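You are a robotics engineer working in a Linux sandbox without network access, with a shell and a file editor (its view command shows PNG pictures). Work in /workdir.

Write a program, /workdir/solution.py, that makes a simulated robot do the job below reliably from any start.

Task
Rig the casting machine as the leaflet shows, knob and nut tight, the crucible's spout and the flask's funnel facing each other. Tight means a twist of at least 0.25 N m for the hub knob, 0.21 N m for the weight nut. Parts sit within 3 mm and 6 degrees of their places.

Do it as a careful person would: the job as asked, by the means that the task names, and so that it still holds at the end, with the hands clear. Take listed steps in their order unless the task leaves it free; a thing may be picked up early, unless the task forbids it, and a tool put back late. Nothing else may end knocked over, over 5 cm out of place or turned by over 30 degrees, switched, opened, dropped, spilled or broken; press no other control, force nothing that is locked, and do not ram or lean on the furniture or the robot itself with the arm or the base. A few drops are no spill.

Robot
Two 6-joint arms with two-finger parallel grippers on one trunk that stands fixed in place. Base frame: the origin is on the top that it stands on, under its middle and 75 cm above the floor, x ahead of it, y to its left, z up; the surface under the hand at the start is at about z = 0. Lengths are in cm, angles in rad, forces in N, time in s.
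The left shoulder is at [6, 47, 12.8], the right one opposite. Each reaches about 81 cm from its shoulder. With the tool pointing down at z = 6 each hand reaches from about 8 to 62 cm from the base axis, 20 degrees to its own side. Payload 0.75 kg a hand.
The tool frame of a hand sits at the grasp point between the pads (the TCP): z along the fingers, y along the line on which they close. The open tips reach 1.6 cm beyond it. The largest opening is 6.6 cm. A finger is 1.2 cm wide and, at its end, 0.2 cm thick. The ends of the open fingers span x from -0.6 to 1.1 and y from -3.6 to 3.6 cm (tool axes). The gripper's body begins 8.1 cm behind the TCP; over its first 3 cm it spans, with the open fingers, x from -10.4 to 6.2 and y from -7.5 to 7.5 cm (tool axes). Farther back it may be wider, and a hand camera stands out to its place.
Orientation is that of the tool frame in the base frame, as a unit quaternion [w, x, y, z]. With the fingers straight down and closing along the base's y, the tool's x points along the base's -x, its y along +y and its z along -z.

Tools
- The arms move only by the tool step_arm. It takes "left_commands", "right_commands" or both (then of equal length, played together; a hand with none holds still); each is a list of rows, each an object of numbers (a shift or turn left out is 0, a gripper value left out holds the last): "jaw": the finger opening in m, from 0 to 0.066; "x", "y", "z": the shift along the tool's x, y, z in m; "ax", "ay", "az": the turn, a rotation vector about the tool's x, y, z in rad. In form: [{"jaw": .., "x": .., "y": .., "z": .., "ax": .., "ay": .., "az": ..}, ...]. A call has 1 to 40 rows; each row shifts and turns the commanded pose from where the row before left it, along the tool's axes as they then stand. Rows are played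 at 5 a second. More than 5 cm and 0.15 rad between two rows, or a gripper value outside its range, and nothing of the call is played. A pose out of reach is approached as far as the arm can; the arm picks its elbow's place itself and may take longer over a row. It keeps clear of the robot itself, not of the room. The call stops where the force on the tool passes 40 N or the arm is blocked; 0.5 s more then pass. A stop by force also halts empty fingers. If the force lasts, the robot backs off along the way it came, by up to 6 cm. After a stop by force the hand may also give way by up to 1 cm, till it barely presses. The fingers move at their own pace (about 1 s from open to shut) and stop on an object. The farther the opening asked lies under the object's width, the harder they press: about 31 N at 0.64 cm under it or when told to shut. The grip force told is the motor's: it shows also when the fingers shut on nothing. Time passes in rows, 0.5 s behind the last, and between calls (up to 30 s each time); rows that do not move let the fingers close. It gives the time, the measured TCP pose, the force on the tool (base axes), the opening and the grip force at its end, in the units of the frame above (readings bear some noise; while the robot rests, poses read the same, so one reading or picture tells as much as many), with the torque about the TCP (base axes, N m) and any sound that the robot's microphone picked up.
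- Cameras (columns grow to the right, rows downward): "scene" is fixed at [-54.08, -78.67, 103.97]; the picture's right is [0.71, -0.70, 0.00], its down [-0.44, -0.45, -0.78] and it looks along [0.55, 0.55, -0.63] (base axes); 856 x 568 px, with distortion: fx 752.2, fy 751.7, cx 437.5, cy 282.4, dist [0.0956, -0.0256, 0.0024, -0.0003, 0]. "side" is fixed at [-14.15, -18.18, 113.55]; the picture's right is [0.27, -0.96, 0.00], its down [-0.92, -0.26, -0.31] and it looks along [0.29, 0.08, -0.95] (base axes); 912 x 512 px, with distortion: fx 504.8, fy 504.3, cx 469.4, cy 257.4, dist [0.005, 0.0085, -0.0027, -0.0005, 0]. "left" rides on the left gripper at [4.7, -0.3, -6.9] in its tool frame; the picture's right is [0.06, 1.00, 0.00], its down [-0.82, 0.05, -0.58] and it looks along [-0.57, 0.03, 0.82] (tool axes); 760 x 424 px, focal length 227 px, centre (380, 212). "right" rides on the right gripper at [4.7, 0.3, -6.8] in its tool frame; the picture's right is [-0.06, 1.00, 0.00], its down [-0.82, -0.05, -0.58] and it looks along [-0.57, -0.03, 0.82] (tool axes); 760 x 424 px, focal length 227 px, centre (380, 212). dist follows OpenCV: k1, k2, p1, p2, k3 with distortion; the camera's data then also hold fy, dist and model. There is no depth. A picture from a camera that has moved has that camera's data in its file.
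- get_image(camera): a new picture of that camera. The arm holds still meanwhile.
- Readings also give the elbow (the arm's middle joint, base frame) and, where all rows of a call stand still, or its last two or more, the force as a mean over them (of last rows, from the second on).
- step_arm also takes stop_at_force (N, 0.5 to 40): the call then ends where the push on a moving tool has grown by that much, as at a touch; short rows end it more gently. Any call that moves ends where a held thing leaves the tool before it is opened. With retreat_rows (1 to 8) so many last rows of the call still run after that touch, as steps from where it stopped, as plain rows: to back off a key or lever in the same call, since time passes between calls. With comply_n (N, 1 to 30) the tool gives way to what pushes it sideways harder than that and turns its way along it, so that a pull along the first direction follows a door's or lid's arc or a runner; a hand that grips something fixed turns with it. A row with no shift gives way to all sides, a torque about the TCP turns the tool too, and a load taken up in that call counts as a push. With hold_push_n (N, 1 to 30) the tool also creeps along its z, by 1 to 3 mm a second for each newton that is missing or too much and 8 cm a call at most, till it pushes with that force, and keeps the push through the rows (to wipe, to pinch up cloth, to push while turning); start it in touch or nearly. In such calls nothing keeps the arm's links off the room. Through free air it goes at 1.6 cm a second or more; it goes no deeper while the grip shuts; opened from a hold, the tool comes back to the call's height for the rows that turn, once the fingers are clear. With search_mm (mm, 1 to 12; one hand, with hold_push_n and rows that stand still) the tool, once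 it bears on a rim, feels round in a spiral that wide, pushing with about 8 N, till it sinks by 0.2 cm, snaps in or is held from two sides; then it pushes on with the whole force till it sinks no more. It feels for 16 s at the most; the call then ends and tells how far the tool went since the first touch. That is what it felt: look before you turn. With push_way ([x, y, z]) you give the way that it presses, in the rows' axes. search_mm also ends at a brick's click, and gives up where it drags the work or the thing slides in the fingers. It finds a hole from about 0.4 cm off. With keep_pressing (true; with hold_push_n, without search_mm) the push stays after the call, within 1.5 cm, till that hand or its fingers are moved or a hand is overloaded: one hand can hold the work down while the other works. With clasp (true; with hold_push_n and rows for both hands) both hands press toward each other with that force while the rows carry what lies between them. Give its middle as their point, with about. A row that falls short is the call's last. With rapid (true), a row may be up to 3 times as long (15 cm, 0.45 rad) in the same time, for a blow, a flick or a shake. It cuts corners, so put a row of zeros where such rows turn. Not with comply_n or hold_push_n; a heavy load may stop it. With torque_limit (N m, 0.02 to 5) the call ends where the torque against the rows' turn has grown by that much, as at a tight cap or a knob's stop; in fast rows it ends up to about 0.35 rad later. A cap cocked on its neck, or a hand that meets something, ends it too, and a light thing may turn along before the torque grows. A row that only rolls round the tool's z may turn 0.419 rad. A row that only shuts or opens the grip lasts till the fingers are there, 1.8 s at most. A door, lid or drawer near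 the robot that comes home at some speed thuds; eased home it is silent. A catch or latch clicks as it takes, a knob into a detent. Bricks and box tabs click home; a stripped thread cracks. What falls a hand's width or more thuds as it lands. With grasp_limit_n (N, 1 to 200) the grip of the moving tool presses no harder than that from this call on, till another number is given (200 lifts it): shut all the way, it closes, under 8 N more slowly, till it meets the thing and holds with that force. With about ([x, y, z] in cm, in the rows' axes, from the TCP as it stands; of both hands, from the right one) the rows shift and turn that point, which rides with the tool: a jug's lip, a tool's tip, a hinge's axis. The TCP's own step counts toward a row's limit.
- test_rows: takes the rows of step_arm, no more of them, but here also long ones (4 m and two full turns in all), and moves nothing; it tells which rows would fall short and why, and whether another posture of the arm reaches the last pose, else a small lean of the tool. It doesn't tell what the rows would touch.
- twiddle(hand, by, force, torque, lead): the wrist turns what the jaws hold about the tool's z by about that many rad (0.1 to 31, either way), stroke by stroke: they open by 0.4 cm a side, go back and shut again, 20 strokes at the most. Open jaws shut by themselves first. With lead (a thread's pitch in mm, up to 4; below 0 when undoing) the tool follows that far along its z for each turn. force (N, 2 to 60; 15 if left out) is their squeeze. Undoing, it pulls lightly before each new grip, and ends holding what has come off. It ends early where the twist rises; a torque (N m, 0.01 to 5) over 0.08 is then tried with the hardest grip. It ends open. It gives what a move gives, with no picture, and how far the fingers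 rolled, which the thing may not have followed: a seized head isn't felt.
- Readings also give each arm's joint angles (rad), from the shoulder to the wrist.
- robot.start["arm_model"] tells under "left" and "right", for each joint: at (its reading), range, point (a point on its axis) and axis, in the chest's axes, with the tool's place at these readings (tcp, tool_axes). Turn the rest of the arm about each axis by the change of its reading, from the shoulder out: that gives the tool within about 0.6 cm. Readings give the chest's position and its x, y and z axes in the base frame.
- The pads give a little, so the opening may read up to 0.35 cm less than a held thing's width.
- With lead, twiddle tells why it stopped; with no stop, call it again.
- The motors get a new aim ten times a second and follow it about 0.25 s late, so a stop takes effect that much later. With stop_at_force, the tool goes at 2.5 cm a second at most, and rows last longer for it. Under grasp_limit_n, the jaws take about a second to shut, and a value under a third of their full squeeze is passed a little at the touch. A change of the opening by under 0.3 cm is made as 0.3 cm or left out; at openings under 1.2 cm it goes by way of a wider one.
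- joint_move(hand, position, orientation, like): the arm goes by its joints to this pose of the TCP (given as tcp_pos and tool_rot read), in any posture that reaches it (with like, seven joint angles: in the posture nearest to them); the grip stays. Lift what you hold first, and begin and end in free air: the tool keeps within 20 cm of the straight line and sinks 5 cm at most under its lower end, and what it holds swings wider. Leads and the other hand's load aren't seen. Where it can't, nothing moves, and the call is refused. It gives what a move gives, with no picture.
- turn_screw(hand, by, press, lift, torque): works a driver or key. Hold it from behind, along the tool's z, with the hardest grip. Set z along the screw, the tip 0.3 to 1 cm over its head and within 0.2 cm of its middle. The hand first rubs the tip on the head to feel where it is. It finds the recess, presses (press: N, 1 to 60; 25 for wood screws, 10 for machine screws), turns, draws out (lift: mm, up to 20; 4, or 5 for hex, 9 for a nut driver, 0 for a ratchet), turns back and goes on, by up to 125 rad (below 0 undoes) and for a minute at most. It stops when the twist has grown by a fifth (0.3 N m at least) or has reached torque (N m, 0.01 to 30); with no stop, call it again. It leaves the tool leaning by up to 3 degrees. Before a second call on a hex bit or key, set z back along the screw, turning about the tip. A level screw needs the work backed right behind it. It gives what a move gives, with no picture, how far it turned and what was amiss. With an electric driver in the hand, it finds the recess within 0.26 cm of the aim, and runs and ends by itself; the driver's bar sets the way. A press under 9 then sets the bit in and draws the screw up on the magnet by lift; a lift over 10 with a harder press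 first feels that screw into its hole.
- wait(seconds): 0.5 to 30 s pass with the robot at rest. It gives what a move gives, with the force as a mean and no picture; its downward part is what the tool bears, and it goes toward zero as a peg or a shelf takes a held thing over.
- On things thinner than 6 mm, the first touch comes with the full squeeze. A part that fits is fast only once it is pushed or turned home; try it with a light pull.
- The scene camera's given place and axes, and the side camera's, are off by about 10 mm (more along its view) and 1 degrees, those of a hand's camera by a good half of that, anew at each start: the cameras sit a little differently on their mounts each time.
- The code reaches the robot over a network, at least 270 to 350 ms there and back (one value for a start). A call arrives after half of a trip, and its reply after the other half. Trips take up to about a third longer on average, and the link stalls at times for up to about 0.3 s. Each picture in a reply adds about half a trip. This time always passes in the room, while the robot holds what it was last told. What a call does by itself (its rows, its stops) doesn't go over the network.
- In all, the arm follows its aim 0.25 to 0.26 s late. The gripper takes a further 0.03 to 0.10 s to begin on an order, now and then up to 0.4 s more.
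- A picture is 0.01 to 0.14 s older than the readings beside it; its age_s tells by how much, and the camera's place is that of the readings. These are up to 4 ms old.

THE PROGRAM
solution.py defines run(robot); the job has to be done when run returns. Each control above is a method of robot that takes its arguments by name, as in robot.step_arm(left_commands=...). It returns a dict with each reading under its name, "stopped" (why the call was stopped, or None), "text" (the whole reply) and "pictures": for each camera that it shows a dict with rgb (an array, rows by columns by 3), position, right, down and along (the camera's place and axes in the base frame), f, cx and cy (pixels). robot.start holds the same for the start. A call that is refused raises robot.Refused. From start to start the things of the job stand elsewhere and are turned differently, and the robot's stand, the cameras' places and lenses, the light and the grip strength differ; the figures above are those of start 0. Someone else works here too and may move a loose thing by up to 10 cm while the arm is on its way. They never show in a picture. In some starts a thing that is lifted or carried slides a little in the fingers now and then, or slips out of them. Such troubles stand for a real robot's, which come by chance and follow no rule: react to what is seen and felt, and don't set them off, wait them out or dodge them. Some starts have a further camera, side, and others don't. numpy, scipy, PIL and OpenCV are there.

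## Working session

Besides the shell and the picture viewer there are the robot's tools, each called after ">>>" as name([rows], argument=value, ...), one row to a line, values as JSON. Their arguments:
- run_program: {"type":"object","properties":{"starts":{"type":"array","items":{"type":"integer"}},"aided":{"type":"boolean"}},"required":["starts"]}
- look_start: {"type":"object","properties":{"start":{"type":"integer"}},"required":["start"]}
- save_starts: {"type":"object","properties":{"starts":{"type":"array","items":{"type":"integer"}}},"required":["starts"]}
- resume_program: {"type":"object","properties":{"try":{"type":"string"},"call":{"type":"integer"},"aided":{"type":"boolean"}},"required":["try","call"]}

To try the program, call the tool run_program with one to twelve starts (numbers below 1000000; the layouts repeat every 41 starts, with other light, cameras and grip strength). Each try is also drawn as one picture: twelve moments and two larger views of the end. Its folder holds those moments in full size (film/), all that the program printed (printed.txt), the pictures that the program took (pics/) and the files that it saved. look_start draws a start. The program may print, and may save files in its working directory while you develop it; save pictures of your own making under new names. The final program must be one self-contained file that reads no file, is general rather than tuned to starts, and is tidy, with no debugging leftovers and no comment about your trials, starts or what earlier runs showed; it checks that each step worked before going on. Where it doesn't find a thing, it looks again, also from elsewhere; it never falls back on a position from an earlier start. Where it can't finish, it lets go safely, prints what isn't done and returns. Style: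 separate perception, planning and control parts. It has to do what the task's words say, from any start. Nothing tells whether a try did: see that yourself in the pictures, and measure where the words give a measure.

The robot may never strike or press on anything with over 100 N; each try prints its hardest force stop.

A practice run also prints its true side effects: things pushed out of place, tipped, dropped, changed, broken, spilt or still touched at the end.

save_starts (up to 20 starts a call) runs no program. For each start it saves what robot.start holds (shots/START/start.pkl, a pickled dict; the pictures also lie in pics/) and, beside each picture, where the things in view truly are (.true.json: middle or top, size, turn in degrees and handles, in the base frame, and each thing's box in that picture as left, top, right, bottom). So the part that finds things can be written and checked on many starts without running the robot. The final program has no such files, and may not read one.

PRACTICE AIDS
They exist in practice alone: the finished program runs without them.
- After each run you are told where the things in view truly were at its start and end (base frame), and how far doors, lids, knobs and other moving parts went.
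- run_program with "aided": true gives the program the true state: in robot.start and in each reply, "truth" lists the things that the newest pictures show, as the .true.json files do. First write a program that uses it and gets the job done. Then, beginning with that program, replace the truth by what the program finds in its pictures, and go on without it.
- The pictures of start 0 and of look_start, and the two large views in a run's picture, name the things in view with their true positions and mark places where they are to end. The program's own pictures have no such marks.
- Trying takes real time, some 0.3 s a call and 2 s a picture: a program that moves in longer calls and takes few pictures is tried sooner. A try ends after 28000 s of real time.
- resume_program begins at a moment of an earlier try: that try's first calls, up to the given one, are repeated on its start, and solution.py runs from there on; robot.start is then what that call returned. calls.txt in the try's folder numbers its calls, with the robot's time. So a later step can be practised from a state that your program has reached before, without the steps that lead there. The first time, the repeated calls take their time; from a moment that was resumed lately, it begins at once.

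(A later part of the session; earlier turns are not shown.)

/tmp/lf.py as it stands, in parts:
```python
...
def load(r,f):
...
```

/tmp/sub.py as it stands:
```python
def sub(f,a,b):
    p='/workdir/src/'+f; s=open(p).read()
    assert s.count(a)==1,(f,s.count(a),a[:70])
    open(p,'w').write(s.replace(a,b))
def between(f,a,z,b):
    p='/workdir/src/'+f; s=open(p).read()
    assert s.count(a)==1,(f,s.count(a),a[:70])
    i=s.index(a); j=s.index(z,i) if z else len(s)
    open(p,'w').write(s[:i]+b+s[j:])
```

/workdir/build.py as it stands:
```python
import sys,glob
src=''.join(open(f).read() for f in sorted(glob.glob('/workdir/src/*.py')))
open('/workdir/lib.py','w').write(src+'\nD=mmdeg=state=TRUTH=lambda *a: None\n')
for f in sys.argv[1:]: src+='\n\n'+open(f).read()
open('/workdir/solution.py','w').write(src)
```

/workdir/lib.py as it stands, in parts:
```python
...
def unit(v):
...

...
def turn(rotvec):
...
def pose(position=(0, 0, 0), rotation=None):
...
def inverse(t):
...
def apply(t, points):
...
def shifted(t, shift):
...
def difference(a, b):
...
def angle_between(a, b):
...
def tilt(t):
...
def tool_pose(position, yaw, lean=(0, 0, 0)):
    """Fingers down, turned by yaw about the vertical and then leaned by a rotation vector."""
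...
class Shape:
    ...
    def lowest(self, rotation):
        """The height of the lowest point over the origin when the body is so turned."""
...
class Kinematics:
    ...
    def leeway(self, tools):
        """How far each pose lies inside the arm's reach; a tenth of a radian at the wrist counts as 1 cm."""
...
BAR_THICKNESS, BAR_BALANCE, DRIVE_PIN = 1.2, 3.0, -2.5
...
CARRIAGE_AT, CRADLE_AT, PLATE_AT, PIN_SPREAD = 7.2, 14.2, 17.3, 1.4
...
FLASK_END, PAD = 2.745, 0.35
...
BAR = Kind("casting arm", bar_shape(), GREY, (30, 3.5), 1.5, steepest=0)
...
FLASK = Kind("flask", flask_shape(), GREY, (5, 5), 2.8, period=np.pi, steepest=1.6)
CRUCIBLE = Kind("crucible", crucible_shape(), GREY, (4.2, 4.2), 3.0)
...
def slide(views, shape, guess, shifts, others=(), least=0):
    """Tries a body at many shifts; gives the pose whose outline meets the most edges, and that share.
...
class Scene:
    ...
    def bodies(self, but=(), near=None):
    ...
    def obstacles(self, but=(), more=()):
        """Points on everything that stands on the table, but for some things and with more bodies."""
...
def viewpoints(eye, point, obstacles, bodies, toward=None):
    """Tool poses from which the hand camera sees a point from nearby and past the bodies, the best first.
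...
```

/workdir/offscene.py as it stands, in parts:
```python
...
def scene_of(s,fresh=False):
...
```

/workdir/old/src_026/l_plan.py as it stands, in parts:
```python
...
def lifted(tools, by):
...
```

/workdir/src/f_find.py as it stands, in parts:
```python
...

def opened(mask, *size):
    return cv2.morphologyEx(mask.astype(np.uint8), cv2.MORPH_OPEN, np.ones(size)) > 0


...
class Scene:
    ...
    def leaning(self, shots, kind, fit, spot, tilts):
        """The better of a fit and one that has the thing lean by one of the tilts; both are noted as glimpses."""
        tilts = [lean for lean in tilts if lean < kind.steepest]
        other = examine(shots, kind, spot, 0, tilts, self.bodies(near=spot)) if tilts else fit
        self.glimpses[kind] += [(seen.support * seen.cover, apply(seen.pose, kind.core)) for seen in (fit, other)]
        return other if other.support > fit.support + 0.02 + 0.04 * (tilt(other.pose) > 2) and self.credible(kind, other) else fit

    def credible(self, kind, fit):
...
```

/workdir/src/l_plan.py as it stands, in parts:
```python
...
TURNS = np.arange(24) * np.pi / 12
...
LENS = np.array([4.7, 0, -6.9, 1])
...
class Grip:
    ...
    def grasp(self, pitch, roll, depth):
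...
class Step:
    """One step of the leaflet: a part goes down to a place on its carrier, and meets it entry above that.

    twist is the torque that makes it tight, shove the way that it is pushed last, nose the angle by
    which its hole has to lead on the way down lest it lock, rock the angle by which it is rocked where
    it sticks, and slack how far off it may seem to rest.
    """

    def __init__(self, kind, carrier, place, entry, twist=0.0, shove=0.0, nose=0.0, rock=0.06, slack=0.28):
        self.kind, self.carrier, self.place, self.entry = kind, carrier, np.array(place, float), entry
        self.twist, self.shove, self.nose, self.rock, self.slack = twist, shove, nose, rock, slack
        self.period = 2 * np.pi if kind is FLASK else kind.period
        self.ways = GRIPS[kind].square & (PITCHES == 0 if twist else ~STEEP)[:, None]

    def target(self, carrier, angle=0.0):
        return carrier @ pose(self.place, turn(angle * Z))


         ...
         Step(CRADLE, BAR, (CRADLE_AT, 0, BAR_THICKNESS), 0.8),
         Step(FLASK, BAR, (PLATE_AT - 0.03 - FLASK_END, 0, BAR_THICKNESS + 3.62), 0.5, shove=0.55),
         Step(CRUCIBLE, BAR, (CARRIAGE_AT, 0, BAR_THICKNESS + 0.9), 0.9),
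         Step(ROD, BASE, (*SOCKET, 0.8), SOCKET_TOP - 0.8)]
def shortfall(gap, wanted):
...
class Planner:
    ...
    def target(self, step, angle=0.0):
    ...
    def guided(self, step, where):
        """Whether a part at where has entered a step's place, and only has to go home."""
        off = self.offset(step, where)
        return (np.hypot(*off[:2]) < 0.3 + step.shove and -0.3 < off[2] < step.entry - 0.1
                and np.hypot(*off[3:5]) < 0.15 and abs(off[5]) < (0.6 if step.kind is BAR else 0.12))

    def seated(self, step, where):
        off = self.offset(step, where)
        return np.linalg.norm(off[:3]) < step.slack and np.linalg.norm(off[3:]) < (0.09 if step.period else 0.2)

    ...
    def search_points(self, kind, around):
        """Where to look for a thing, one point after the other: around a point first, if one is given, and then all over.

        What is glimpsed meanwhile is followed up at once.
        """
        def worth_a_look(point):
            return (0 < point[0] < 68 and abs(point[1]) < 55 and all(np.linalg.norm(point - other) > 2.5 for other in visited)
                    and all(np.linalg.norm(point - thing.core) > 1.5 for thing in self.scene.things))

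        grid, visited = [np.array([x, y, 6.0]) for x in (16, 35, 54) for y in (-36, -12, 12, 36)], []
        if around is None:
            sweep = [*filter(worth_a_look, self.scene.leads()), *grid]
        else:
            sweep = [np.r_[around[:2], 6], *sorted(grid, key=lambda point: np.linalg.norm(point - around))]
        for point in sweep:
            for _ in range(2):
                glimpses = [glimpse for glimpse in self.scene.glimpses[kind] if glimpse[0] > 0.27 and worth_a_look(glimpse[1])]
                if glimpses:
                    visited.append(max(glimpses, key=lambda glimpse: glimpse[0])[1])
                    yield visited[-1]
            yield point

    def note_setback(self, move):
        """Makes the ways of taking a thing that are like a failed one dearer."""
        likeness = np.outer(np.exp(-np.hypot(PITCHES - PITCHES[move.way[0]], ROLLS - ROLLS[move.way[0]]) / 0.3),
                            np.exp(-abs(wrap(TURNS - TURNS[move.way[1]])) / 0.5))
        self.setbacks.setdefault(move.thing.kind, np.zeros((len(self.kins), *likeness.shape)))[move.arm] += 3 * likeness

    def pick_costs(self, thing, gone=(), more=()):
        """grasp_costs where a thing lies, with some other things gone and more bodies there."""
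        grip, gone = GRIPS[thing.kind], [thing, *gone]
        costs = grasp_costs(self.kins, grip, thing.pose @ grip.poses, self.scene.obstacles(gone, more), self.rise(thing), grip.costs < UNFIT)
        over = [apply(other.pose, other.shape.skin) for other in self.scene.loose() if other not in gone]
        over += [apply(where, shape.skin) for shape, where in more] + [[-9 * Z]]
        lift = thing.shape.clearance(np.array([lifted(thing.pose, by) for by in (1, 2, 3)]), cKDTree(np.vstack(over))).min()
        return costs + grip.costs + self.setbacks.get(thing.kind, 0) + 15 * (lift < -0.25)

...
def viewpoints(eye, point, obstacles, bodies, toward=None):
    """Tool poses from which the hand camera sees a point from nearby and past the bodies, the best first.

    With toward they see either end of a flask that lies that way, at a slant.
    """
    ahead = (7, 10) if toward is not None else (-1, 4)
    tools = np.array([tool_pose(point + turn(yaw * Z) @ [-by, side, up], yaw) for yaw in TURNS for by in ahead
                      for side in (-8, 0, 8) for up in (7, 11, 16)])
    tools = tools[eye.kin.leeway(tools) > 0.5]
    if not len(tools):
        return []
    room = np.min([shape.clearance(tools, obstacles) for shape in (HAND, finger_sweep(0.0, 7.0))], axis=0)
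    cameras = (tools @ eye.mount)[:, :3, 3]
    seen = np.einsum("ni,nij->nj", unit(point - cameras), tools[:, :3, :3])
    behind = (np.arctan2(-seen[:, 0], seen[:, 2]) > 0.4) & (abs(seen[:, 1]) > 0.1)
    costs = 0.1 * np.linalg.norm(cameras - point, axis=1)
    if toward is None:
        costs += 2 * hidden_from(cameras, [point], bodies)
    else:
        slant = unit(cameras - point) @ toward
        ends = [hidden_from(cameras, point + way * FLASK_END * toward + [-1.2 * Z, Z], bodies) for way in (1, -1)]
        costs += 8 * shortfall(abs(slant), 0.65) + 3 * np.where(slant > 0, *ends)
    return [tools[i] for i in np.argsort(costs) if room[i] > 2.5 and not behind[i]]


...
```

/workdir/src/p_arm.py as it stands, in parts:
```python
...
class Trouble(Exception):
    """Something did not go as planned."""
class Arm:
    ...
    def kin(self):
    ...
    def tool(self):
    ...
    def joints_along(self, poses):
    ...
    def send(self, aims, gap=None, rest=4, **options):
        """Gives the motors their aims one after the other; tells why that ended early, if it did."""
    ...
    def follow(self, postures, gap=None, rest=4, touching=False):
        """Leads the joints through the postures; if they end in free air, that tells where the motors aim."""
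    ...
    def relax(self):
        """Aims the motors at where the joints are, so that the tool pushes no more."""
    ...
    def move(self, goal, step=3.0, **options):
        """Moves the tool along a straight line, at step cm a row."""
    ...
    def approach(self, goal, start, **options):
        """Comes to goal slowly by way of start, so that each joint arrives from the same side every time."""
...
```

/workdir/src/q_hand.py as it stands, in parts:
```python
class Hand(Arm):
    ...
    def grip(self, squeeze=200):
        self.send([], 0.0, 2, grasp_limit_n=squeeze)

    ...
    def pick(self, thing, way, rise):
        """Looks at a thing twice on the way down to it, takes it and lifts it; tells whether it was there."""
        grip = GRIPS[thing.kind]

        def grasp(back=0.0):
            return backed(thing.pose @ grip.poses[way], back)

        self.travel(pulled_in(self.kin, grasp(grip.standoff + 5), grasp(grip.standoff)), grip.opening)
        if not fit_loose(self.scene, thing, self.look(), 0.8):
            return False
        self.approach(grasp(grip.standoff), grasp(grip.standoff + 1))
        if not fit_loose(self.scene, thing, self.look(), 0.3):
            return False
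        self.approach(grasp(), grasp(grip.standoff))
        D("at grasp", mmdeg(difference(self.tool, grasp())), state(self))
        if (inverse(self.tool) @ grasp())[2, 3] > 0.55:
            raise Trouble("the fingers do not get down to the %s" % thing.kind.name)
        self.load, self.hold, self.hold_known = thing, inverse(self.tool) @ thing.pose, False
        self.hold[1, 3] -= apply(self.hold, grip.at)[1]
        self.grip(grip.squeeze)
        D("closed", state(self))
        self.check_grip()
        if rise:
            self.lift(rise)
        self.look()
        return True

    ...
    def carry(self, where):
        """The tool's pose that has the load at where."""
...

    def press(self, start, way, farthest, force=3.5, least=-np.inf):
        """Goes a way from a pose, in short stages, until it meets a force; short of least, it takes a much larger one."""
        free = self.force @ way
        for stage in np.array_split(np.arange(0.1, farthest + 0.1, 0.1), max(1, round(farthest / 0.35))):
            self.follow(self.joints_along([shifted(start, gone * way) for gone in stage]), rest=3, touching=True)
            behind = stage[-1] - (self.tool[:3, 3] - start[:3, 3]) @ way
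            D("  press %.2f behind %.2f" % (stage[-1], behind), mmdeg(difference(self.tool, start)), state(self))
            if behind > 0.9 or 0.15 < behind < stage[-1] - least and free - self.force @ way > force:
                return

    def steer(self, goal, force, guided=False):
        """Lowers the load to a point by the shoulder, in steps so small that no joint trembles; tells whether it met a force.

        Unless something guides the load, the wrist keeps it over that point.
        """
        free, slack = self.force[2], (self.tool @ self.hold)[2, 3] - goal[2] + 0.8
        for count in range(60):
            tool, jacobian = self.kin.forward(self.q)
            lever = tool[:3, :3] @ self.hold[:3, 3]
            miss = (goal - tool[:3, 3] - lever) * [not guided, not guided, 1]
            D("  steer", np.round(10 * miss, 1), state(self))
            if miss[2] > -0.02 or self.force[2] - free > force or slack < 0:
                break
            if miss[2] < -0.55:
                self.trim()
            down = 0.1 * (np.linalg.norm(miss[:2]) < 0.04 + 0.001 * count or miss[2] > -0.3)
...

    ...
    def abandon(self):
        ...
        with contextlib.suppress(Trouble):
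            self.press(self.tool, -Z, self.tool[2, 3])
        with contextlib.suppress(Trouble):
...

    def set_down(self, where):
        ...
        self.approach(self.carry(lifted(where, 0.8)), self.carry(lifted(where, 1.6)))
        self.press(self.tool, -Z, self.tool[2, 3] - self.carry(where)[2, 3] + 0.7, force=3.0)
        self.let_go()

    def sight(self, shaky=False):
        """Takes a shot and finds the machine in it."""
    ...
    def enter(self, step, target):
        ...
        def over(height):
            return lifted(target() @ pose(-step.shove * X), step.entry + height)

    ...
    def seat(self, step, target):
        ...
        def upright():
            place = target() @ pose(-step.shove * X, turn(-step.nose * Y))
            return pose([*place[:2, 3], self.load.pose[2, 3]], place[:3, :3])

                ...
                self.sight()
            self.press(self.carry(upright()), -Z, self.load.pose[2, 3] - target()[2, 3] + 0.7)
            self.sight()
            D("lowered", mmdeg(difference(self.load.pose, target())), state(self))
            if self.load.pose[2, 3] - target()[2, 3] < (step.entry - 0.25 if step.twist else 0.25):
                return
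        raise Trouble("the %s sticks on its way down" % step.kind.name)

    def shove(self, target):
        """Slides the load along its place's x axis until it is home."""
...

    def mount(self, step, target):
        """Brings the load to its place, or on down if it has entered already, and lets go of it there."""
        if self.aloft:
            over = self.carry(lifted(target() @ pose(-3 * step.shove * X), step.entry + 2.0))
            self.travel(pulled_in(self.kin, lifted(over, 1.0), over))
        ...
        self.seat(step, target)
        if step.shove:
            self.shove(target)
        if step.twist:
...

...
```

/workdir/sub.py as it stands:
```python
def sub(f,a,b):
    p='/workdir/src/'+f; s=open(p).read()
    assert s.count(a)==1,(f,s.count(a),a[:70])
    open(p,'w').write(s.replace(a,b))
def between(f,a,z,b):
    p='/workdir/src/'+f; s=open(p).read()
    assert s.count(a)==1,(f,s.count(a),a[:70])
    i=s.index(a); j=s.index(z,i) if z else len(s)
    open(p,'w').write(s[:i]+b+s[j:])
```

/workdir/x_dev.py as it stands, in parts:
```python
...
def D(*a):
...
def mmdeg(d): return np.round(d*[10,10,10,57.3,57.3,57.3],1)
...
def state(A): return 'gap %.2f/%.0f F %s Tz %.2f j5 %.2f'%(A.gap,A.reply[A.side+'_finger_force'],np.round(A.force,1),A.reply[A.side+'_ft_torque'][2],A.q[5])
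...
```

```bash
cd /workdir && cat > /tmp/e.py <<'E'
from sub import *
P='src/l_plan.py'; H='src/q_hand.py'; F='src/f_find.py'; J='src/r_job.py'
between(P,'    twist is the torque that makes it tight, shove','        self.period = 2 * np.pi if kind is FLASK','''    twist is the torque that makes it tight, short how far short of its place it comes down to be
    slid the rest, nose the angle by which its hole has to lead on the way down lest it lock, rock the
    angle by which it is rocked where it sticks; slack and skew tell how far off it may seem to rest.
    """

    def __init__(self, kind, carrier, place, entry, twist=0.0, short=0.0, nose=0.0, rock=0.06, slack=0.28, skew=0.09):
        self.kind, self.carrier, self.place, self.entry = kind, carrier, np.array(place, float), entry
        self.twist, self.short, self.nose, self.rock = twist, short, nose, rock
        self.slack, self.skew = slack, skew if kind.period else 0.2
''')
sub(P,"Step(FLASK, BAR, (PLATE_AT - 0.03 - FLASK_END, 0, BAR_THICKNESS + 3.62), 0.5, shove=0.55)","Step(FLASK, BAR, (CRADLE_AT, 0, BAR_THICKNESS + 3.65), 0.5, short=0.1, slack=0.2)")
sub(P,"Step(CRUCIBLE, BAR, (CARRIAGE_AT, 0, BAR_THICKNESS + 0.9), 0.9)","Step(CRUCIBLE, BAR, (CARRIAGE_AT, 0, BAR_THICKNESS + 0.9), 0.9, slack=0.22, skew=0.065)")
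sub(P,"np.hypot(*off[:2]) < 0.3 + step.shove and","np.hypot(*off[:2]) < 0.3 + 6 * step.short and")
sub(P,"np.linalg.norm(off[3:]) < (0.09 if step.period else 0.2)","np.linalg.norm(off[3:]) < step.skew")
sub(P,"return (0 < point[0] < 68 and abs(point[1]) < 55 and","return (-8 < point[0] < 68 and abs(point[1]) < 62 and")
sub(P,"grid, visited = [np.array([x, y, 6.0]) for x in (16, 35, 54) for y in (-36, -12, 12, 36)], []","grid, visited = [np.array([x, y, 6.0]) for x in (16, 35, 54) for y in (-36, -12, 12, 36)] + [np.array([2, y, 3.0]) for y in (-22, 22)], []")
sub(P,"[move.arm] += 3 * likeness","[move.arm] += (3 + 0.15 * move.cost) * likeness")
sub(P,"""        return costs + grip.costs + self.setbacks.get(thing.kind, 0) + 15 * (lift < -0.25)""",
"""        steepness = unit((thing.pose @ grip.poses @ LENS)[..., :3] - apply(thing.pose, grip.at))[..., 2]
        return costs + grip.costs + self.setbacks.get(thing.kind, 0) + 15 * (lift < -0.25) + 15 * shortfall(steepness, 0.55)""")
sub(P,"""    tools = np.array([tool_pose(point + turn(yaw * Z) @ [-by, side, up], yaw) for yaw in TURNS for by in ahead
                      for side in (-8, 0, 8) for up in (7, 11, 16)])
    tools = tools[eye.kin.leeway(tools) > 0.5]
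""","""    stands = np.array([tool_pose([-by, side, up], 0) for by in ahead for side in (-8, 0, 8) for up in (7, 11, 16)])
    tools = np.zeros((0, 4, 4))
    for nod in (0, 0.5, 0.9):
        if len(tools) < 30:
            more = np.concatenate([pose(point, turn(yaw * Z) @ turn(nod * Y)) @ stands for yaw in TURNS])
            tools = np.concatenate([tools, more[eye.kin.leeway(more) > 0.5]])
""")
sub(H,'''        self.send([], 0.0, 2, grasp_limit_n=squeeze)''','''        if self.send([], 0.0, 2, grasp_limit_n=squeeze):
            raise Trouble("the %s fingers were held up" % self.side)''')
sub(H,"""        self.approach(grasp(), grasp(grip.standoff))
        D("at grasp", mmdeg(difference(self.tool, grasp())), state(self))
        if (inverse(self.tool) @ grasp())[2, 3] > 0.55:""","""        free = self.force
        self.approach(grasp(), grasp(grip.standoff))
        D("at grasp", mmdeg(difference(self.tool, grasp())), state(self))
        if (inverse(self.tool) @ grasp())[2, 3] > 0.55 or np.linalg.norm(self.force - free) > 13:""")
between(H,'    def press(self, start','    def steer(','''    def press(self, start, farthest, force=3.5):
        """Goes down from a pose, in short stages, until it meets a force."""
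        free = self.force[2]
        for stage in np.array_split(np.arange(0.1, farthest + 0.1, 0.1), max(1, round(farthest / 0.35))):
            self.follow(self.joints_along([lifted(start, -gone) for gone in stage]), rest=3, touching=True)
            behind = stage[-1] - start[2, 3] + self.tool[2, 3]
            D("  press %.2f behind %.2f" % (stage[-1], behind), mmdeg(difference(self.tool, start)), state(self))
            if behind > 0.9 or behind > 0.15 and self.force[2] - free > force:
                return

''')
sub(H,"self.press(self.tool, -Z, self.tool[2, 3])","self.press(self.tool, self.tool[2, 3])")
sub(H,"self.press(self.tool, -Z, self.tool[2, 3] - self","self.press(self.tool, self.tool[2, 3] - self")
sub(H,"self.press(self.carry(upright()), -Z, ","self.press(self.carry(upright()), ")
sub(H,"return lifted(target() @ pose(-step.shove * X), step.entry + height)","return lifted(target() @ pose(-step.short * X), step.entry + height)")
sub(H,"place = target() @ pose(-step.shove * X, turn","place = target() @ pose(-step.short * X, turn")
sub(H,"""            if self.load.pose[2, 3] - target()[2, 3] < (step.entry - 0.25 if step.twist else 0.25):
                return""","""            height, lean = self.load.pose[2, 3] - target()[2, 3], angle_between(self.load.pose[:3, 2], target()[:3, 2])
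            if height < step.entry - 0.25 if step.twist else height < 0.25 and lean < step.skew:
                return""")
between(H,'    def shove(self','    def mount(','''    def slide(self, target):
        """Slides the load along its place's x axis, by eye, until it is home."""
        for _ in range(3):
            left = (target() - self.load.pose)[:3, 3] @ target()[:3, 0]
            D("slide", mmdeg(difference(self.load.pose, target())), state(self))
            if abs(left) < 0.1:
                return
            self.relax()
            start, way = self.tool, np.sign(left) * target()[:3, 0]
            for lead in np.arange(0.1, abs(left) + 0.8, 0.1):
                self.follow(self.joints_along([shifted(start, lead * way)]), rest=3, touching=True)
                D("  lead %.1f" % lead, mmdeg(difference(self.tool, start)), state(self))
                if (self.tool - start)[:3, 3] @ way > abs(left) - 0.07:
                    break
            self.sight()

''')
sub(H,"pose(-3 * step.shove * X)","pose(-12 * step.short * X)")
sub(H,"""        if step.shove:
            self.shove(target)""","""        if step.short:
            self.slide(target)""")
sub(F,"""        return other if other.support > fit.support + 0.02 + 0.04 * (tilt(other.pose) > 2) and self.credible(kind, other) else fit
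""","""        return other if plausibility(kind, other) > plausibility(kind, fit) + 0.02 and self.credible(kind, other) else fit
""")
sub(F,'''def opened(mask''','''def plausibility(kind, fit):
    """A fit's support, less some for lying upside down or sunk into the table."""
    floor = fit.pose[2, 3] + kind.shape.lowest(fit.pose[:3, :3])
    return fit.support - 0.04 * (tilt(fit.pose) > 2) - 0.4 * max(-0.2 - floor, 0)


def opened(mask''')
E
./py /tmp/e.py && grep -n "shove" src/*.py; grep -n "PLATE_AT" src/*.py; python3 build.py x_dev.py; sed -n 1,60p offplan.py
```

```text
src/c_models.py:14:CARRIAGE_AT, CRADLE_AT, PLATE_AT, PIN_SPREAD = 7.2, 14.2, 17.3, 1.4
src/c_models.py:38:    _, top = s.block((-14.2, -1.81, 0), (PLATE_AT + 0.5, 1.81, t), [s.bore(0.51, 0, t), s.bore(0.31, 0, t, drive)])
src/c_models.py:43:    bottom, top = s.block((PLATE_AT - 0.03, -2.68, t), (PLATE_AT + 0.48, 2.68, 7.37))
src/l_plan.py:103:         Step(FLASK, BAR, (PLATE_AT - 0.03 - FLASK_END, 0, BAR_THICKNESS + 3.62), 0.5, shove=0.55),
# planner on cached survey scenes: plays the whole plan
from offscene import *
def play(S,s):
    P=Planner(S); out=[]; t0=time.time()
    for st in STEPS:
        for k in range(7):
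            m=P.choose(st)
            out.append('%s%s%.0f%s'%(m.thing.kind.name.split()[-1][:4],'>' if m.spot is not None else ' ',min(m.cost,999),'' if m.way[0]==0 else '(%.0f,%.0f)'%(np.degrees(PITCHES[m.way[0]]),np.degrees(ROLLS[m.way[0]]))))
            if m.spot is None or m.cost>200: break
            m.thing.pose=m.spot
        m.thing.pose=P.target(st,m.angle or 0); S.mounted[st]=m.thing
    print(s,' '.join(out),'%.0fs'%(time.time()-t0),flush=True)
if __name__=='__main__':
    for s in map(int,sys.argv[1:]): play(scene_of(s),s)Traceback (most recent call last):
  File "/tmp/e.py", line 3, in <module>
    between(P,'    twist is the torque that makes it tight, shove','        self.period = 2 * np.pi if kind is FLASK','''    twist is the torque that makes it tight, short how far short of its place it comes down to be
    ~~~~~~~^^^^^^^^^^^^^^^^^^^^^^^^^^^^^^^^^^^^^^^^^^^^^^^^^^^^^^^^^^^^^^^^^^^^^^^^^^^^^^^^^^^^^^^^^^^^^^^^^^^^^^^^^^^^^^^^^^^^^^^^^^^^^^^^^^^^^^^^^^^^^^^^^^^^^^^^^^^^^^^^^^^^^^^^^^^^^^^^^^^^^^^^^^^^^^^^^^^^^^^^^^^^^^^
        slid the rest, nose the angle by which its hole has to lead on the way down lest it lock, rock the
        ^^^^^^^^^^^^^^^^^^^^^^^^^^^^^^^^^^^^^^^^^^^^^^^^^^^^^^^^^^^^^^^^^^^^^^^^^^^^^^^^^^^^^^^^^^^^^^^^^^
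    ...<6 lines>...
            self.slack, self.skew = slack, skew if kind.period else 0.2
            ^^^^^^^^^^^^^^^^^^^^^^^^^^^^^^^^^^^^^^^^^^^^^^^^^^^^^^^^^^^
    ''')
    ^^^^
  File "/tmp/sub.py", line 6, in between
    p='/workdir/src/'+f; s=open(p).read()
                           ~~~~^^^
FileNotFoundError: [Errno 2] No such file or directory: '/workdir/src/src/l_plan.py'
```

```bash
cd /workdir && sed -i "s#^P='src/l_plan.py'.*#P='l_plan.py'; H='q_hand.py'; F='f_find.py'; J='r_job.py'#" /tmp/e.py && ./py /tmp/e.py && grep -n "shove" src/*.py; python3 build.py x_dev.py; cat offscene.py | head -30; cat replay.py
```

```text
# builds scenes from survey logs and caches them
from off import *
import sys,os
def scene_of(s,fresh=False):
    f='runs/010_start%d/scene.pkl'%s; d=load('010_start%d'%s); eyes,shots=shots_of(d)
    S=Scene(list(eyes.values()))
    if fresh or not os.path.exists(f):
        for E in eyes.values(): E.find_table_tint([v for v in shots if v.eye is E])
        S.find_base(shots); S.find_top(shots)
        for k in range(3):
            if not S.find_parts(shots,S.missing(),SLIGHT,TOPPLED if k else []) and k: break
            S.refine(shots)
        S.heights=clutter(shots,S.things,S.top)
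        pickle.dump(([(t.kind.name,t.pose) for t in S.things],S.top,S.heights,[E.errors for E in S.eyes]),open(f,'wb'))
    th,S.top,S.heights,errs=pickle.load(open(f,'rb')); K={k.name:k for k in PARTS+(BASE,)}
    S.things=[Thing(K[n],T) for n,T in th]; S.base=S.things[0]
    for E,e in zip(S.eyes,errs): E.nudge(e-E.errors)
    return S
if __name__=='__main__':
    for s in map(int,sys.argv[1:]): scene_of(s,True)
# ./py replay.py RUN [upto] : runs solution.py offline on a record
import sys
src=open('/workdir/solution.py').read()
G={'__name__':'sol'}; exec(compile(src,'solution.py','exec'),G)
def play(run,upto=10**9):
    G['PROXY']=G['Proxy'](None,'/workdir/runs/'+run,upto,record=False)
    try: G['main'](G['PROXY'])
    except G['EndOfRecord'] as e:
        tb=e.__traceback__; fr=[]
        while tb: fr.append(tb.tb_frame); tb=tb.tb_next
        return fr
if __name__=='__main__': play(sys.argv[1],*map(int,sys.argv[2:]))
```

```bash
cd /workdir && cat > /tmp/vp.py <<'E'
from offscene import *
import time
S=scene_of(22); ob=S.obstacles(); bo=S.bodies()
t=time.time()
for x in (-8,-2,4,12,30,50,62,68):
    print(x,[tuple(len(viewpoints(e,np.array([x,y,1.]),ob,bo)) for e in S.eyes) for y in (-60,-47,-30,-15,0,15,22,30,60)])
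print(time.time()-t)
E
./py /tmp/vp.py; timeout 500 ./py offplan.py 0 22 29
```

```text
-8 [(0, 0), (0, 0), (0, 19), (0, 20), (0, 1), (24, 1), (23, 0), (14, 0), (0, 0)]
-2 [(0, 0), (0, 0), (0, 14), (1, 29), (12, 10), (47, 6), (24, 5), (25, 1), (0, 0)]
4 [(0, 3), (0, 0), (0, 52), (9, 73), (26, 27), (72, 11), (64, 10), (43, 3), (0, 0)]
12 [(0, 25), (0, 4), (7, 80), (14, 88), (28, 45), (82, 25), (89, 20), (65, 5), (5, 0)]
30 [(0, 165), (0, 23), (11, 279), (31, 298), (142, 155), (170, 24), (214, 14), (281, 3), (68, 0)]
50 [(0, 32), (0, 28), (0, 191), (9, 52), (27, 26), (32, 7), (33, 3), (58, 0), (61, 0)]
62 [(0, 0), (0, 0), (0, 35), (0, 12), (0, 0), (0, 0), (0, 0), (3, 0), (36, 0)]
68 [(0, 0), (0, 0), (0, 19), (0, 3), (0, 0), (0, 0), (0, 0), (12, 0), (9, 0)]
2.979973077774048
0 arm 1 wash 2 knob 4 weig 0 weig 1 weig 3(28,0) nut 3 carr 4 crad>14(44,14) crad 0 flas 1 cruc 2(-15,0) rod 1 5s
22 crad>4 arm 3(15,0) wash 8(44,0) knob 0 weig 0 weig 1 weig 4(-15,0) nut 1 carr 3 crad 0 flas>9(0,7) flas 0 cruc 0 rod 1 7s
29 flas>4(-15,0) arm 1 wash 6(37,0) knob 0 weig 1 weig 4(15,0) weig 8 nut 1 carr 1 crad>9(-28,-7) crad 0 flas 0 cruc>4 cruc 0 rod 1 5s
```

>>> run_program(starts=[22,24,25,26,27,28,29,30], aided=true)

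```text
start 22: the program ran to its end; ended at 2166 s after 945 calls; force stops 0; side effects: none; picture: runs/033_start22/film.png
truly, at the start (base frame, cm): casting arm middle [24.3, 2.8, 4.9], turned 76.0 degrees; thick washer middle [-1.4, 22.4, 0.4], turned -120.0 degrees; counterweight middle [25.5, 37.9, 1.7], turned -5.0 degrees; counterweight middle [21.3, 23.3, 1.7], turned 5.0 degrees; counterweight middle [42.5, 0.8, 0.7], turned -60.0 degrees; stop rod middle [39.1, 39.5, 6.0], turned -72.0 degrees; flask cradle middle [38.3, -11.5, 1.4], turned -45.0 degrees; plaster flask middle [44.9, 10.1, 2.5], turned -103.0 degrees; crucible carriage middle [12.8, -27.9, 0.9], turned -26.0 degrees; crucible middle [36.1, -35.2, 1.9], turned -99.0 degrees; hub knob middle [41.7, 33.5, 2.1], turned 62.0 degrees; weight nut middle [24.7, 46.8, 0.8], turned 5.0 degrees; flask chock middle [29.5, -18.0, 1.2], turned -90.0 degrees; arm rest middle [21.5, 7.3, 0.6], turned -79.0 degrees; casting machine leaflet middle [56.9, 6.5, 13.3], turned -90.0 degrees; stepped stick middle [32.0, -46.5, 8.0], turned -90.0 degrees
truly, at the end (base frame, cm): casting arm middle [32.5, 4.7, 9.9], turned -90.0 degrees; thick washer middle [32.5, 6.5, 7.8], turned -94.0 degrees; counterweight middle [32.7, 18.0, 9.5], turned -34.0 degrees; counterweight middle [32.7, 18.0, 8.1], turned -141.0 degrees; counterweight middle [32.6, 18.1, 10.9], turned -6.0 degrees; stop rod middle [28.9, 1.3, 5.8], turned -105.0 degrees; flask cradle middle [32.4, -7.7, 8.7], turned -91.0 degrees; plaster flask middle [32.4, -7.7, 11.0], turned -91.0 degrees; crucible carriage middle [32.4, -0.6, 8.3], turned 90.0 degrees; crucible middle [32.4, -1.4, 10.1], turned -91.0 degrees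; hub knob middle [32.5, 6.5, 9.3], turned -160.0 degrees; weight nut middle [32.6, 18.0, 12.4], turned 41.0 degrees; stepped stick middle [32.0, -46.5, 8.0], turned -90.0 degrees; end knob middle [24.5, -46.5, 2.0], turned -90.0 degrees; stick board middle [28.5, -46.5, 1.0], turned -90.0 degrees; weight board middle [30.6, 33.0, 1.5], turned -72.0 degrees
The machine is rigged.
calls 945 cpu 67 MB 257

start 24: the program ran to its end; ended at 2325 s after 978 calls; force stops 0; side effects: none; picture: runs/033_start24/film.png
truly, at the start (base frame, cm): casting arm middle [17.5, -1.6, 4.7], turned -103.0 degrees; thick washer middle [29.8, 15.0, 0.4], turned -48.0 degrees; counterweight middle [27.4, 33.3, 1.7], turned -9.0 degrees; counterweight middle [43.9, 15.0, 0.7], turned -155.0 degrees; counterweight middle [8.3, 19.6, 0.7], turned -98.0 degrees; stop rod middle [45.5, 32.0, 6.0], turned -90.0 degrees; flask cradle middle [18.3, -22.2, 1.4], turned -178.0 degrees; plaster flask middle [28.6, -38.1, 2.5], turned 80.0 degrees; crucible carriage middle [38.1, -9.8, 0.9], turned -60.0 degrees; crucible middle [9.3, -29.8, 1.9], turned -59.0 degrees; hub knob middle [55.9, 32.2, 1.1], turned 77.0 degrees; weight nut middle [48.4, 1.5, 0.8], turned 115.0 degrees; arm rest middle [20.6, 1.8, 0.6], turned -89.0 degrees; flask chock middle [34.5, -23.0, 1.2], turned -90.0 degrees; weight board middle [35.5, 28.5, 1.5], turned -90.0 degrees; stepped stick middle [37.0, -51.5, 8.0], turned -90.0 degrees
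truly, at the end (base frame, cm): casting arm middle [37.5, -0.3, 9.9], turned -91.0 degrees; thick washer middle [37.5, 1.5, 7.8], turned 37.0 degrees; counterweight middle [37.6, 13.0, 8.1], turned 171.0 degrees; counterweight middle [37.7, 13.0, 10.9], turned -38.0 degrees; counterweight middle [37.6, 13.0, 9.5], turned 51.0 degrees; stop rod middle [33.9, -3.7, 5.8], turned -7.0 degrees; flask cradle middle [37.3, -12.7, 8.8], turned -91.0 degrees; plaster flask middle [37.3, -12.6, 11.0], turned -91.0 degrees; crucible carriage middle [37.3, -5.7, 8.3], turned -91.0 degrees; crucible middle [37.3, -6.4, 10.1], turned -91.0 degrees; hub knob middle [37.5, 1.5, 9.3], turned 164.0 degrees; weight nut middle [37.7, 13.0, 12.4], turned 13.0 degrees; stepped stick middle [37.0, -51.5, 8.0], turned -90.0 degrees; end knob middle [29.5, -51.5, 2.0], turned -90.0 degrees; stick board middle [33.5, -51.5, 1.0], turned -90.0 degrees; weight board middle [35.4, 28.5, 1.5], turned -90.0 degrees
Trouble: the left arm was held up (stopped in row 8 (left hand): the held thing left the tool; the commanded pose is now the measured one)
The machine is rigged.
calls 978 cpu 84 MB 274

start 25: the program ran to its end; ended at 2228 s after 945 calls; force stops 0; side effects: none; picture: runs/033_start25/film.png
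truly, at the start (base frame, cm): casting arm middle [20.8, -5.8, 4.9], turned 83.0 degrees; thick washer middle [20.2, 23.5, 0.4], turned -172.0 degrees; counterweight middle [34.1, 17.4, 0.7], turned -74.0 degrees; counterweight middle [44.3, 15.3, 0.7], turned -109.0 degrees; counterweight middle [65.1, 29.9, 0.7], turned -72.0 degrees; stop rod middle [46.8, 32.1, 6.0], turned -96.0 degrees; flask cradle middle [25.7, -32.4, 1.4], turned 66.0 degrees; plaster flask middle [47.4, 10.4, 2.5], turned 169.0 degrees; crucible carriage middle [42.4, -14.1, 0.9], turned 96.0 degrees; crucible middle [32.1, -9.1, 1.9], turned 25.0 degrees; hub knob middle [45.8, 42.6, 1.1], turned -5.0 degrees; weight nut middle [22.0, 16.8, 0.8], turned -142.0 degrees; flask chock middle [34.5, -23.0, 1.2], turned -90.0 degrees; arm rest middle [22.3, 0.2, 0.6], turned -91.0 degrees; stepped stick middle [37.0, -51.5, 8.0], turned -90.0 degrees; end knob middle [29.5, -51.5, 2.0], turned -90.0 degrees
truly, at the end (base frame, cm): casting arm middle [37.6, -0.3, 9.9], turned -88.0 degrees; thick washer middle [37.5, 1.5, 7.8], turned -54.0 degrees; counterweight middle [37.2, 13.1, 9.5], turned 160.0 degrees; counterweight middle [37.3, 13.0, 8.1], turned 114.0 degrees; counterweight middle [37.2, 13.1, 10.9], turned 56.0 degrees; stop rod middle [33.9, -3.7, 5.8], turned -20.0 degrees; flask cradle middle [37.9, -12.7, 8.7], turned 92.0 degrees; plaster flask middle [37.9, -12.7, 11.0], turned -88.0 degrees; crucible carriage middle [37.7, -5.6, 8.3], turned -89.0 degrees; crucible middle [37.7, -6.3, 10.1], turned -89.0 degrees; hub knob middle [37.5, 1.5, 9.3], turned -24.0 degrees; weight nut middle [37.2, 13.0, 12.4], turned -98.0 degrees; stepped stick middle [37.0, -51.5, 8.0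], turned -90.0 degrees; end knob middle [29.5, -51.5, 2.0], turned -90.0 degrees; stick board middle [33.5, -51.5, 1.0], turned -90.0 degrees; weight board middle [36.4, 29.7, 1.5], turned -96.0 degrees
The machine is rigged.
calls 945 cpu 73 MB 285

start 26: the program ran to its end; ended at 2038 s after 898 calls; force stops 0; side effects: none; picture: runs/033_start26/film.png
truly, at the start (base frame, cm): casting arm middle [12.9, 4.0, 3.7], turned 82.0 degrees; thick washer middle [29.0, 43.6, 0.4], turned 177.0 degrees; counterweight middle [14.4, 26.0, 0.7], turned 76.0 degrees; counterweight middle [47.8, 8.9, 0.7], turned -24.0 degrees; counterweight middle [22.4, 33.2, 1.7], turned 179.0 degrees; stop rod middle [44.3, 36.6, 6.0], turned -84.0 degrees; flask cradle middle [34.3, -9.3, 1.4], turned -151.0 degrees; plaster flask middle [17.7, -27.6, 2.5], turned -65.0 degrees; crucible carriage middle [38.9, -35.7, 0.9], turned 86.0 degrees; crucible middle [24.9, -15.5, 1.9], turned -152.0 degrees; hub knob middle [46.6, 29.6, 2.1], turned 118.0 degrees; weight nut middle [40.2, 16.8, 0.8], turned 82.0 degrees; flask chock middle [34.5, -18.0, 1.2], turned -90.0 degrees; arm rest middle [23.0, 6.5, 0.6], turned -90.0 degrees; stepped stick middle [37.0, -46.5, 8.0], turned -90.0 degrees; end knob middle [29.5, -46.5, 2.0], turned -90.0 degrees
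truly, at the end (base frame, cm): casting arm middle [37.5, 4.7, 9.9], turned -91.0 degrees; thick washer middle [37.5, 6.5, 7.8], turned 4.0 degrees; counterweight middle [37.6, 18.1, 9.5], turned -98.0 degrees; counterweight middle [37.6, 18.0, 10.9], turned 155.0 degrees; counterweight middle [37.7, 18.1, 8.1], turned 143.0 degrees; stop rod middle [33.9, 1.3, 5.8], turned 23.0 degrees; flask cradle middle [37.3, -7.6, 8.7], turned -91.0 degrees; plaster flask middle [37.3, -7.6, 11.0], turned -91.0 degrees; crucible carriage middle [37.5, -0.6, 8.3], turned -91.0 degrees; crucible middle [37.5, -1.3, 10.1], turned -91.0 degrees; hub knob middle [37.5, 6.5, 9.3], turned 158.0 degrees; weight nut middle [37.6, 18.0, 12.4], turned 107.0 degrees; stepped stick middle [37.0, -46.5, 8.0], turned -90.0 degrees; end knob middle [29.5, -46.5, 2.0], turned -90.0 degrees; stick board middle [33.5, -46.5, 1.0], turned -90.0 degrees; weight board middle [34.6, 31.9, 1.5], turned -83.0 degrees
The machine is rigged.
calls 898 cpu 66 MB 269

start 27: the program ran to its end; ended at 2132 s after 803 calls; force stops 0; side effects: none; picture: runs/033_start27/film.png
truly, at the start (base frame, cm): casting arm middle [22.9, 0.6, 4.9], turned -89.0 degrees; thick washer middle [12.5, -2.5, 0.4], turned -122.0 degrees; counterweight middle [35.4, 46.3, 0.7], turned 169.0 degrees; counterweight middle [46.8, 6.9, 0.7], turned 37.0 degrees; counterweight middle [27.3, 27.5, 1.7], turned 63.0 degrees; stop rod middle [46.7, 33.3, 6.0], turned -87.0 degrees; flask cradle middle [31.0, -8.0, 1.4], turned -145.0 degrees; plaster flask middle [49.5, -9.1, 2.5], turned 63.0 degrees; crucible carriage middle [40.7, -31.4, 0.9], turned 92.0 degrees; crucible middle [6.3, -15.2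, 1.9], turned -48.0 degrees; hub knob middle [33.5, 16.1, 1.1], turned 100.0 degrees; weight nut middle [55.7, 41.2, 0.8], turned 137.0 degrees; flask chock middle [34.5, -23.0, 1.2], turned -90.0 degrees; arm rest middle [22.9, 0.6, 0.6], turned -89.0 degrees; casting machine leaflet middle [61.9, 1.5, 13.3], turned -90.0 degrees; weight board middle [36.9, 29.2, 1.5], turned -87.0 degrees
truly, at the end (base frame, cm): casting arm middle [37.6, -0.3, 9.9], turned -88.0 degrees; thick washer middle [37.5, 1.6, 7.8], turned -174.0 degrees; counterweight middle [37.2, 13.0, 9.5], turned -66.0 degrees; counterweight middle [37.2, 13.0, 10.9], turned -99.0 degrees; counterweight middle [37.1, 13.0, 8.1], turned 39.0 degrees; stop rod middle [46.7, 33.3, 6.0], turned -87.0 degrees; flask cradle middle [38.0, -12.6, 8.8], turned 92.0 degrees; plaster flask middle [49.5, -9.1, 2.5], turned 63.0 degrees; crucible carriage middle [37.8, -5.6, 8.3], turned -89.0 degrees; crucible middle [6.3, -15.2, 1.9], turned -48.0 degrees; hub knob middle [37.5, 1.5, 9.3], turned 34.0 degrees; weight nut middle [37.2, 13.0, 12.4], turned 107.0 degrees; stepped stick middle [37.0, -51.5, 8.0], turned -90.0 degrees; end knob middle [29.5, -51.5, 2.0], turned -90.0 degrees; stick board middle [33.5, -51.5, 1.0], turned -90.0 degrees; weight board middle [36.9, 29.2, 1.5], turned -87.0 degrees
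Trouble: the right arm was held up (stopped in row 9 (right hand): the held thing left the tool; the commanded pose is now the measured one)
Trouble: the left arm was held up (stopped in row 19 (left hand): the held thing left the tool; the commanded pose is now the measured one)
Trouble: the flask's ends do not show
Trouble: the flask's ends do not show
Trouble: the flask's ends do not show
Trouble: the flask's ends do not show
Trouble: the flask's ends do not show
Trouble: the flask's ends do not show
Trouble: the flask's ends do not show
Trouble: the flask's ends do not show
Trouble: the flask's ends do not show
Trouble: the flask's ends do not show
Trouble: the flask's ends do not show
Trouble: the flask's ends do not show
Not mounted: flask, crucible, stop rod
calls 803 cpu 77 MB 275

start 28: the program ran to its end; ended at 2126 s after 917 calls; force stops 0; side effects: none; picture: runs/033_start28/film.png
truly, at the start (base frame, cm): casting arm middle [18.0, 1.5, 4.9], turned -90.0 degrees; thick washer middle [30.0, 30.9, 1.4], turned 164.0 degrees; counterweight middle [29.9, 17.3, 0.7], turned 7.0 degrees; counterweight middle [8.7, 14.4, 0.7], turned 18.0 degrees; counterweight middle [21.0, 29.6, 1.7], turned 5.0 degrees; stop rod middle [43.0, 36.4, 6.0], turned -88.0 degrees; flask cradle middle [9.3, -7.2, 1.4], turned -168.0 degrees; plaster flask middle [34.6, -13.1, 2.5], turned -78.0 degrees; crucible carriage middle [3.2, -25.5, 0.9], turned -48.0 degrees; crucible middle [20.8, -23.0, 1.9], turned 67.0 degrees; hub knob middle [39.9, 13.9, 1.1], turned 164.0 degrees; weight nut middle [2.2, 12.5, 0.8], turned -34.0 degrees; flask chock middle [29.5, -23.0, 1.2], turned -90.0 degrees; casting machine leaflet middle [56.9, 1.5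, 13.3], turned -90.0 degrees; arm rest middle [18.0, 1.5, 0.6], turned -90.0 degrees; weight board middle [33.2, 32.6, 1.5], turned -88.0 degrees
truly, at the end (base frame, cm): casting arm middle [32.5, -0.3, 9.9], turned -89.0 degrees; thick washer middle [32.5, 1.5, 7.8], turned -20.0 degrees; counterweight middle [32.4, 13.0, 9.5], turned 116.0 degrees; counterweight middle [32.3, 13.0, 10.9], turned -161.0 degrees; counterweight middle [32.4, 13.1, 8.1], turned 168.0 degrees; stop rod middle [28.9, -3.7, 5.8], turned 31.0 degrees; flask cradle middle [32.6, -12.6, 8.8], turned -90.0 degrees; plaster flask middle [32.6, -12.7, 11.0], turned -90.0 degrees; crucible carriage middle [32.5, -5.7, 8.3], turned 91.0 degrees; crucible middle [32.5, -6.4, 10.2], turned -89.0 degrees; hub knob middle [32.5, 1.5, 9.3], turned 52.0 degrees; weight nut middle [32.4, 13.0, 12.4], turned -40.0 degrees; stepped stick middle [32.0, -51.5, 8.0], turned -90.0 degrees; end knob middle [24.5, -51.5, 2.0], turned -90.0 degrees; stick board middle [28.5, -51.5, 1.0], turned -90.0 degrees; weight board middle [33.1, 32.5, 1.5], turned -88.0 degrees
The machine is rigged.
calls 917 cpu 72 MB 264

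start 29: the program ran to its end; ended at 2084 s after 928 calls; force stops 0; side effects: none; picture: runs/033_start29/film.png
truly, at the start (base frame, cm): casting arm middle [24.7, 27.8, 4.9], turned -73.0 degrees; thick washer middle [35.2, 39.6, 0.4], turned 172.0 degrees; counterweight middle [16.4, 59.1, 0.7], turned 31.0 degrees; counterweight middle [53.6, 54.1, 0.7], turned 164.0 degrees; counterweight middle [29.9, 69.1, 0.7], turned 94.0 degrees; stop rod middle [45.5, 57.0, 6.0], turned -90.0 degrees; flask cradle middle [10.0, -9.5, 1.4], turned 98.0 degrees; plaster flask middle [42.5, 3.9, 2.5], turned 142.0 degrees; crucible carriage middle [17.6, 5.4, 0.9], turned -32.0 degrees; crucible middle [35.3, -15.4, 1.9], turned -115.0 degrees; hub knob middle [38.8, 69.7, 1.1], turned 36.0 degrees; weight nut middle [29.6, 58.2, 1.8], turned -14.0 degrees; weight board middle [35.5, 53.5, 1.5], turned -90.0 degrees; arm rest middle [24.7, 27.8, 0.6], turned -73.0 degrees; stepped stick middle [37.0, -26.5, 8.0], turned -90.0 degrees; end knob middle [29.5, -26.5, 2.0], turned -90.0 degrees
truly, at the end (base frame, cm): casting arm middle [37.5, 24.7, 9.9], turned -91.0 degrees; thick washer middle [37.6, 26.5, 7.8], turned -10.0 degrees; counterweight middle [37.6, 38.0, 10.9], turned -128.0 degrees; counterweight middle [37.7, 38.0, 8.1], turned 66.0 degrees; counterweight middle [37.6, 38.0, 9.5], turned -51.0 degrees; stop rod middle [33.9, 21.3, 5.8], turned -84.0 degrees; flask cradle middle [37.3, 12.3, 8.8], turned -91.0 degrees; plaster flask middle [37.3, 12.3, 11.0], turned -91.0 degrees; crucible carriage middle [37.4, 19.3, 8.3], turned 89.0 degrees; crucible middle [37.4, 18.6, 10.2], turned -91.0 degrees; hub knob middle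 [37.5, 26.5, 9.3], turned -65.0 degrees; weight nut middle [37.7, 38.0, 12.4], turned 167.0 degrees; weight board middle [35.4, 53.4, 1.5], turned -90.0 degrees; stepped stick middle [37.0, -26.5, 8.0], turned -90.0 degrees; end knob middle [29.5, -26.5, 2.0], turned -90.0 degrees; arm rest middle [24.7, 27.8, 0.6], turned -73.0 degrees
The machine is rigged.
calls 928 cpu 68 MB 262

start 30: the program ran to its end; ended at 1942 s after 842 calls; force stops 0; side effects: none; picture: runs/033_start30/film.png
truly, at the start (base frame, cm): casting arm middle [12.2, 5.7, 4.3], turned 81.0 degrees; thick washer middle [35.5, 32.4, 1.4], turned -160.0 degrees; counterweight middle [42.9, 34.6, 1.7], turned -169.0 degrees; counterweight middle [28.7, 22.3, 0.7], turned -155.0 degrees; counterweight middle [53.7, 42.2, 0.7], turned 170.0 degrees; stop rod middle [40.5, 42.0, 6.0], turned -90.0 degrees; flask cradle middle [17.8, -20.0, 1.4], turned -103.0 degrees; plaster flask middle [38.4, 20.5, 2.5], turned 145.0 degrees; crucible carriage middle [28.9, -21.3, 0.9], turned 99.0 degrees; crucible middle [48.9, -17.0, 1.9], turned 22.0 degrees; hub knob middle [14.0, 28.2, 1.1], turned 95.0 degrees; weight nut middle [30.3, 51.1, 0.8], turned -119.0 degrees; flask chock middle [29.5, -13.0, 1.2], turned -90.0 degrees; casting machine leaflet middle [56.9, 11.5, 13.3], turned -90.0 degrees; arm rest middle [14.3, 10.5, 0.6], turned -80.0 degrees; weight board middle [30.5, 38.5, 1.5], turned -90.0 degrees
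truly, at the end (base frame, cm): casting arm middle [32.5, 9.7, 9.9], turned -90.0 degrees; thick washer middle [32.5, 11.5, 7.8], turned 89.0 degrees; counterweight middle [32.5, 23.0, 9.5], turned 30.0 degrees; counterweight middle [32.5, 23.0, 10.9], turned -128.0 degrees; counterweight middle [32.4, 23.0, 8.1], turned -132.0 degrees; stop rod middle [28.9, 6.2, 5.8], turned -124.0 degrees; flask cradle middle [32.5, -2.7, 8.8], turned -90.0 degrees; plaster flask middle [32.5, -2.6, 11.0], turned -90.0 degrees; crucible carriage middle [32.6, 4.4, 8.3], turned 91.0 degrees; crucible middle [32.6, 3.7, 10.1], turned -90.0 degrees; hub knob middle [32.5, 11.5, 9.3], turned 146.0 degrees; weight nut middle [32.5, 23.0, 12.4], turned -11.0 degrees; stepped stick middle [32.0, -41.5, 8.0], turned -90.0 degrees; end knob middle [24.5, -41.5, 2.0], turned -90.0 degrees; stick board middle [28.5, -41.5, 1.0], turned -90.0 degrees; weight board middle [30.5, 38.5, 1.5], turned -90.0 degrees
The machine is rigged.
calls 842 cpu 64 MB 258
```

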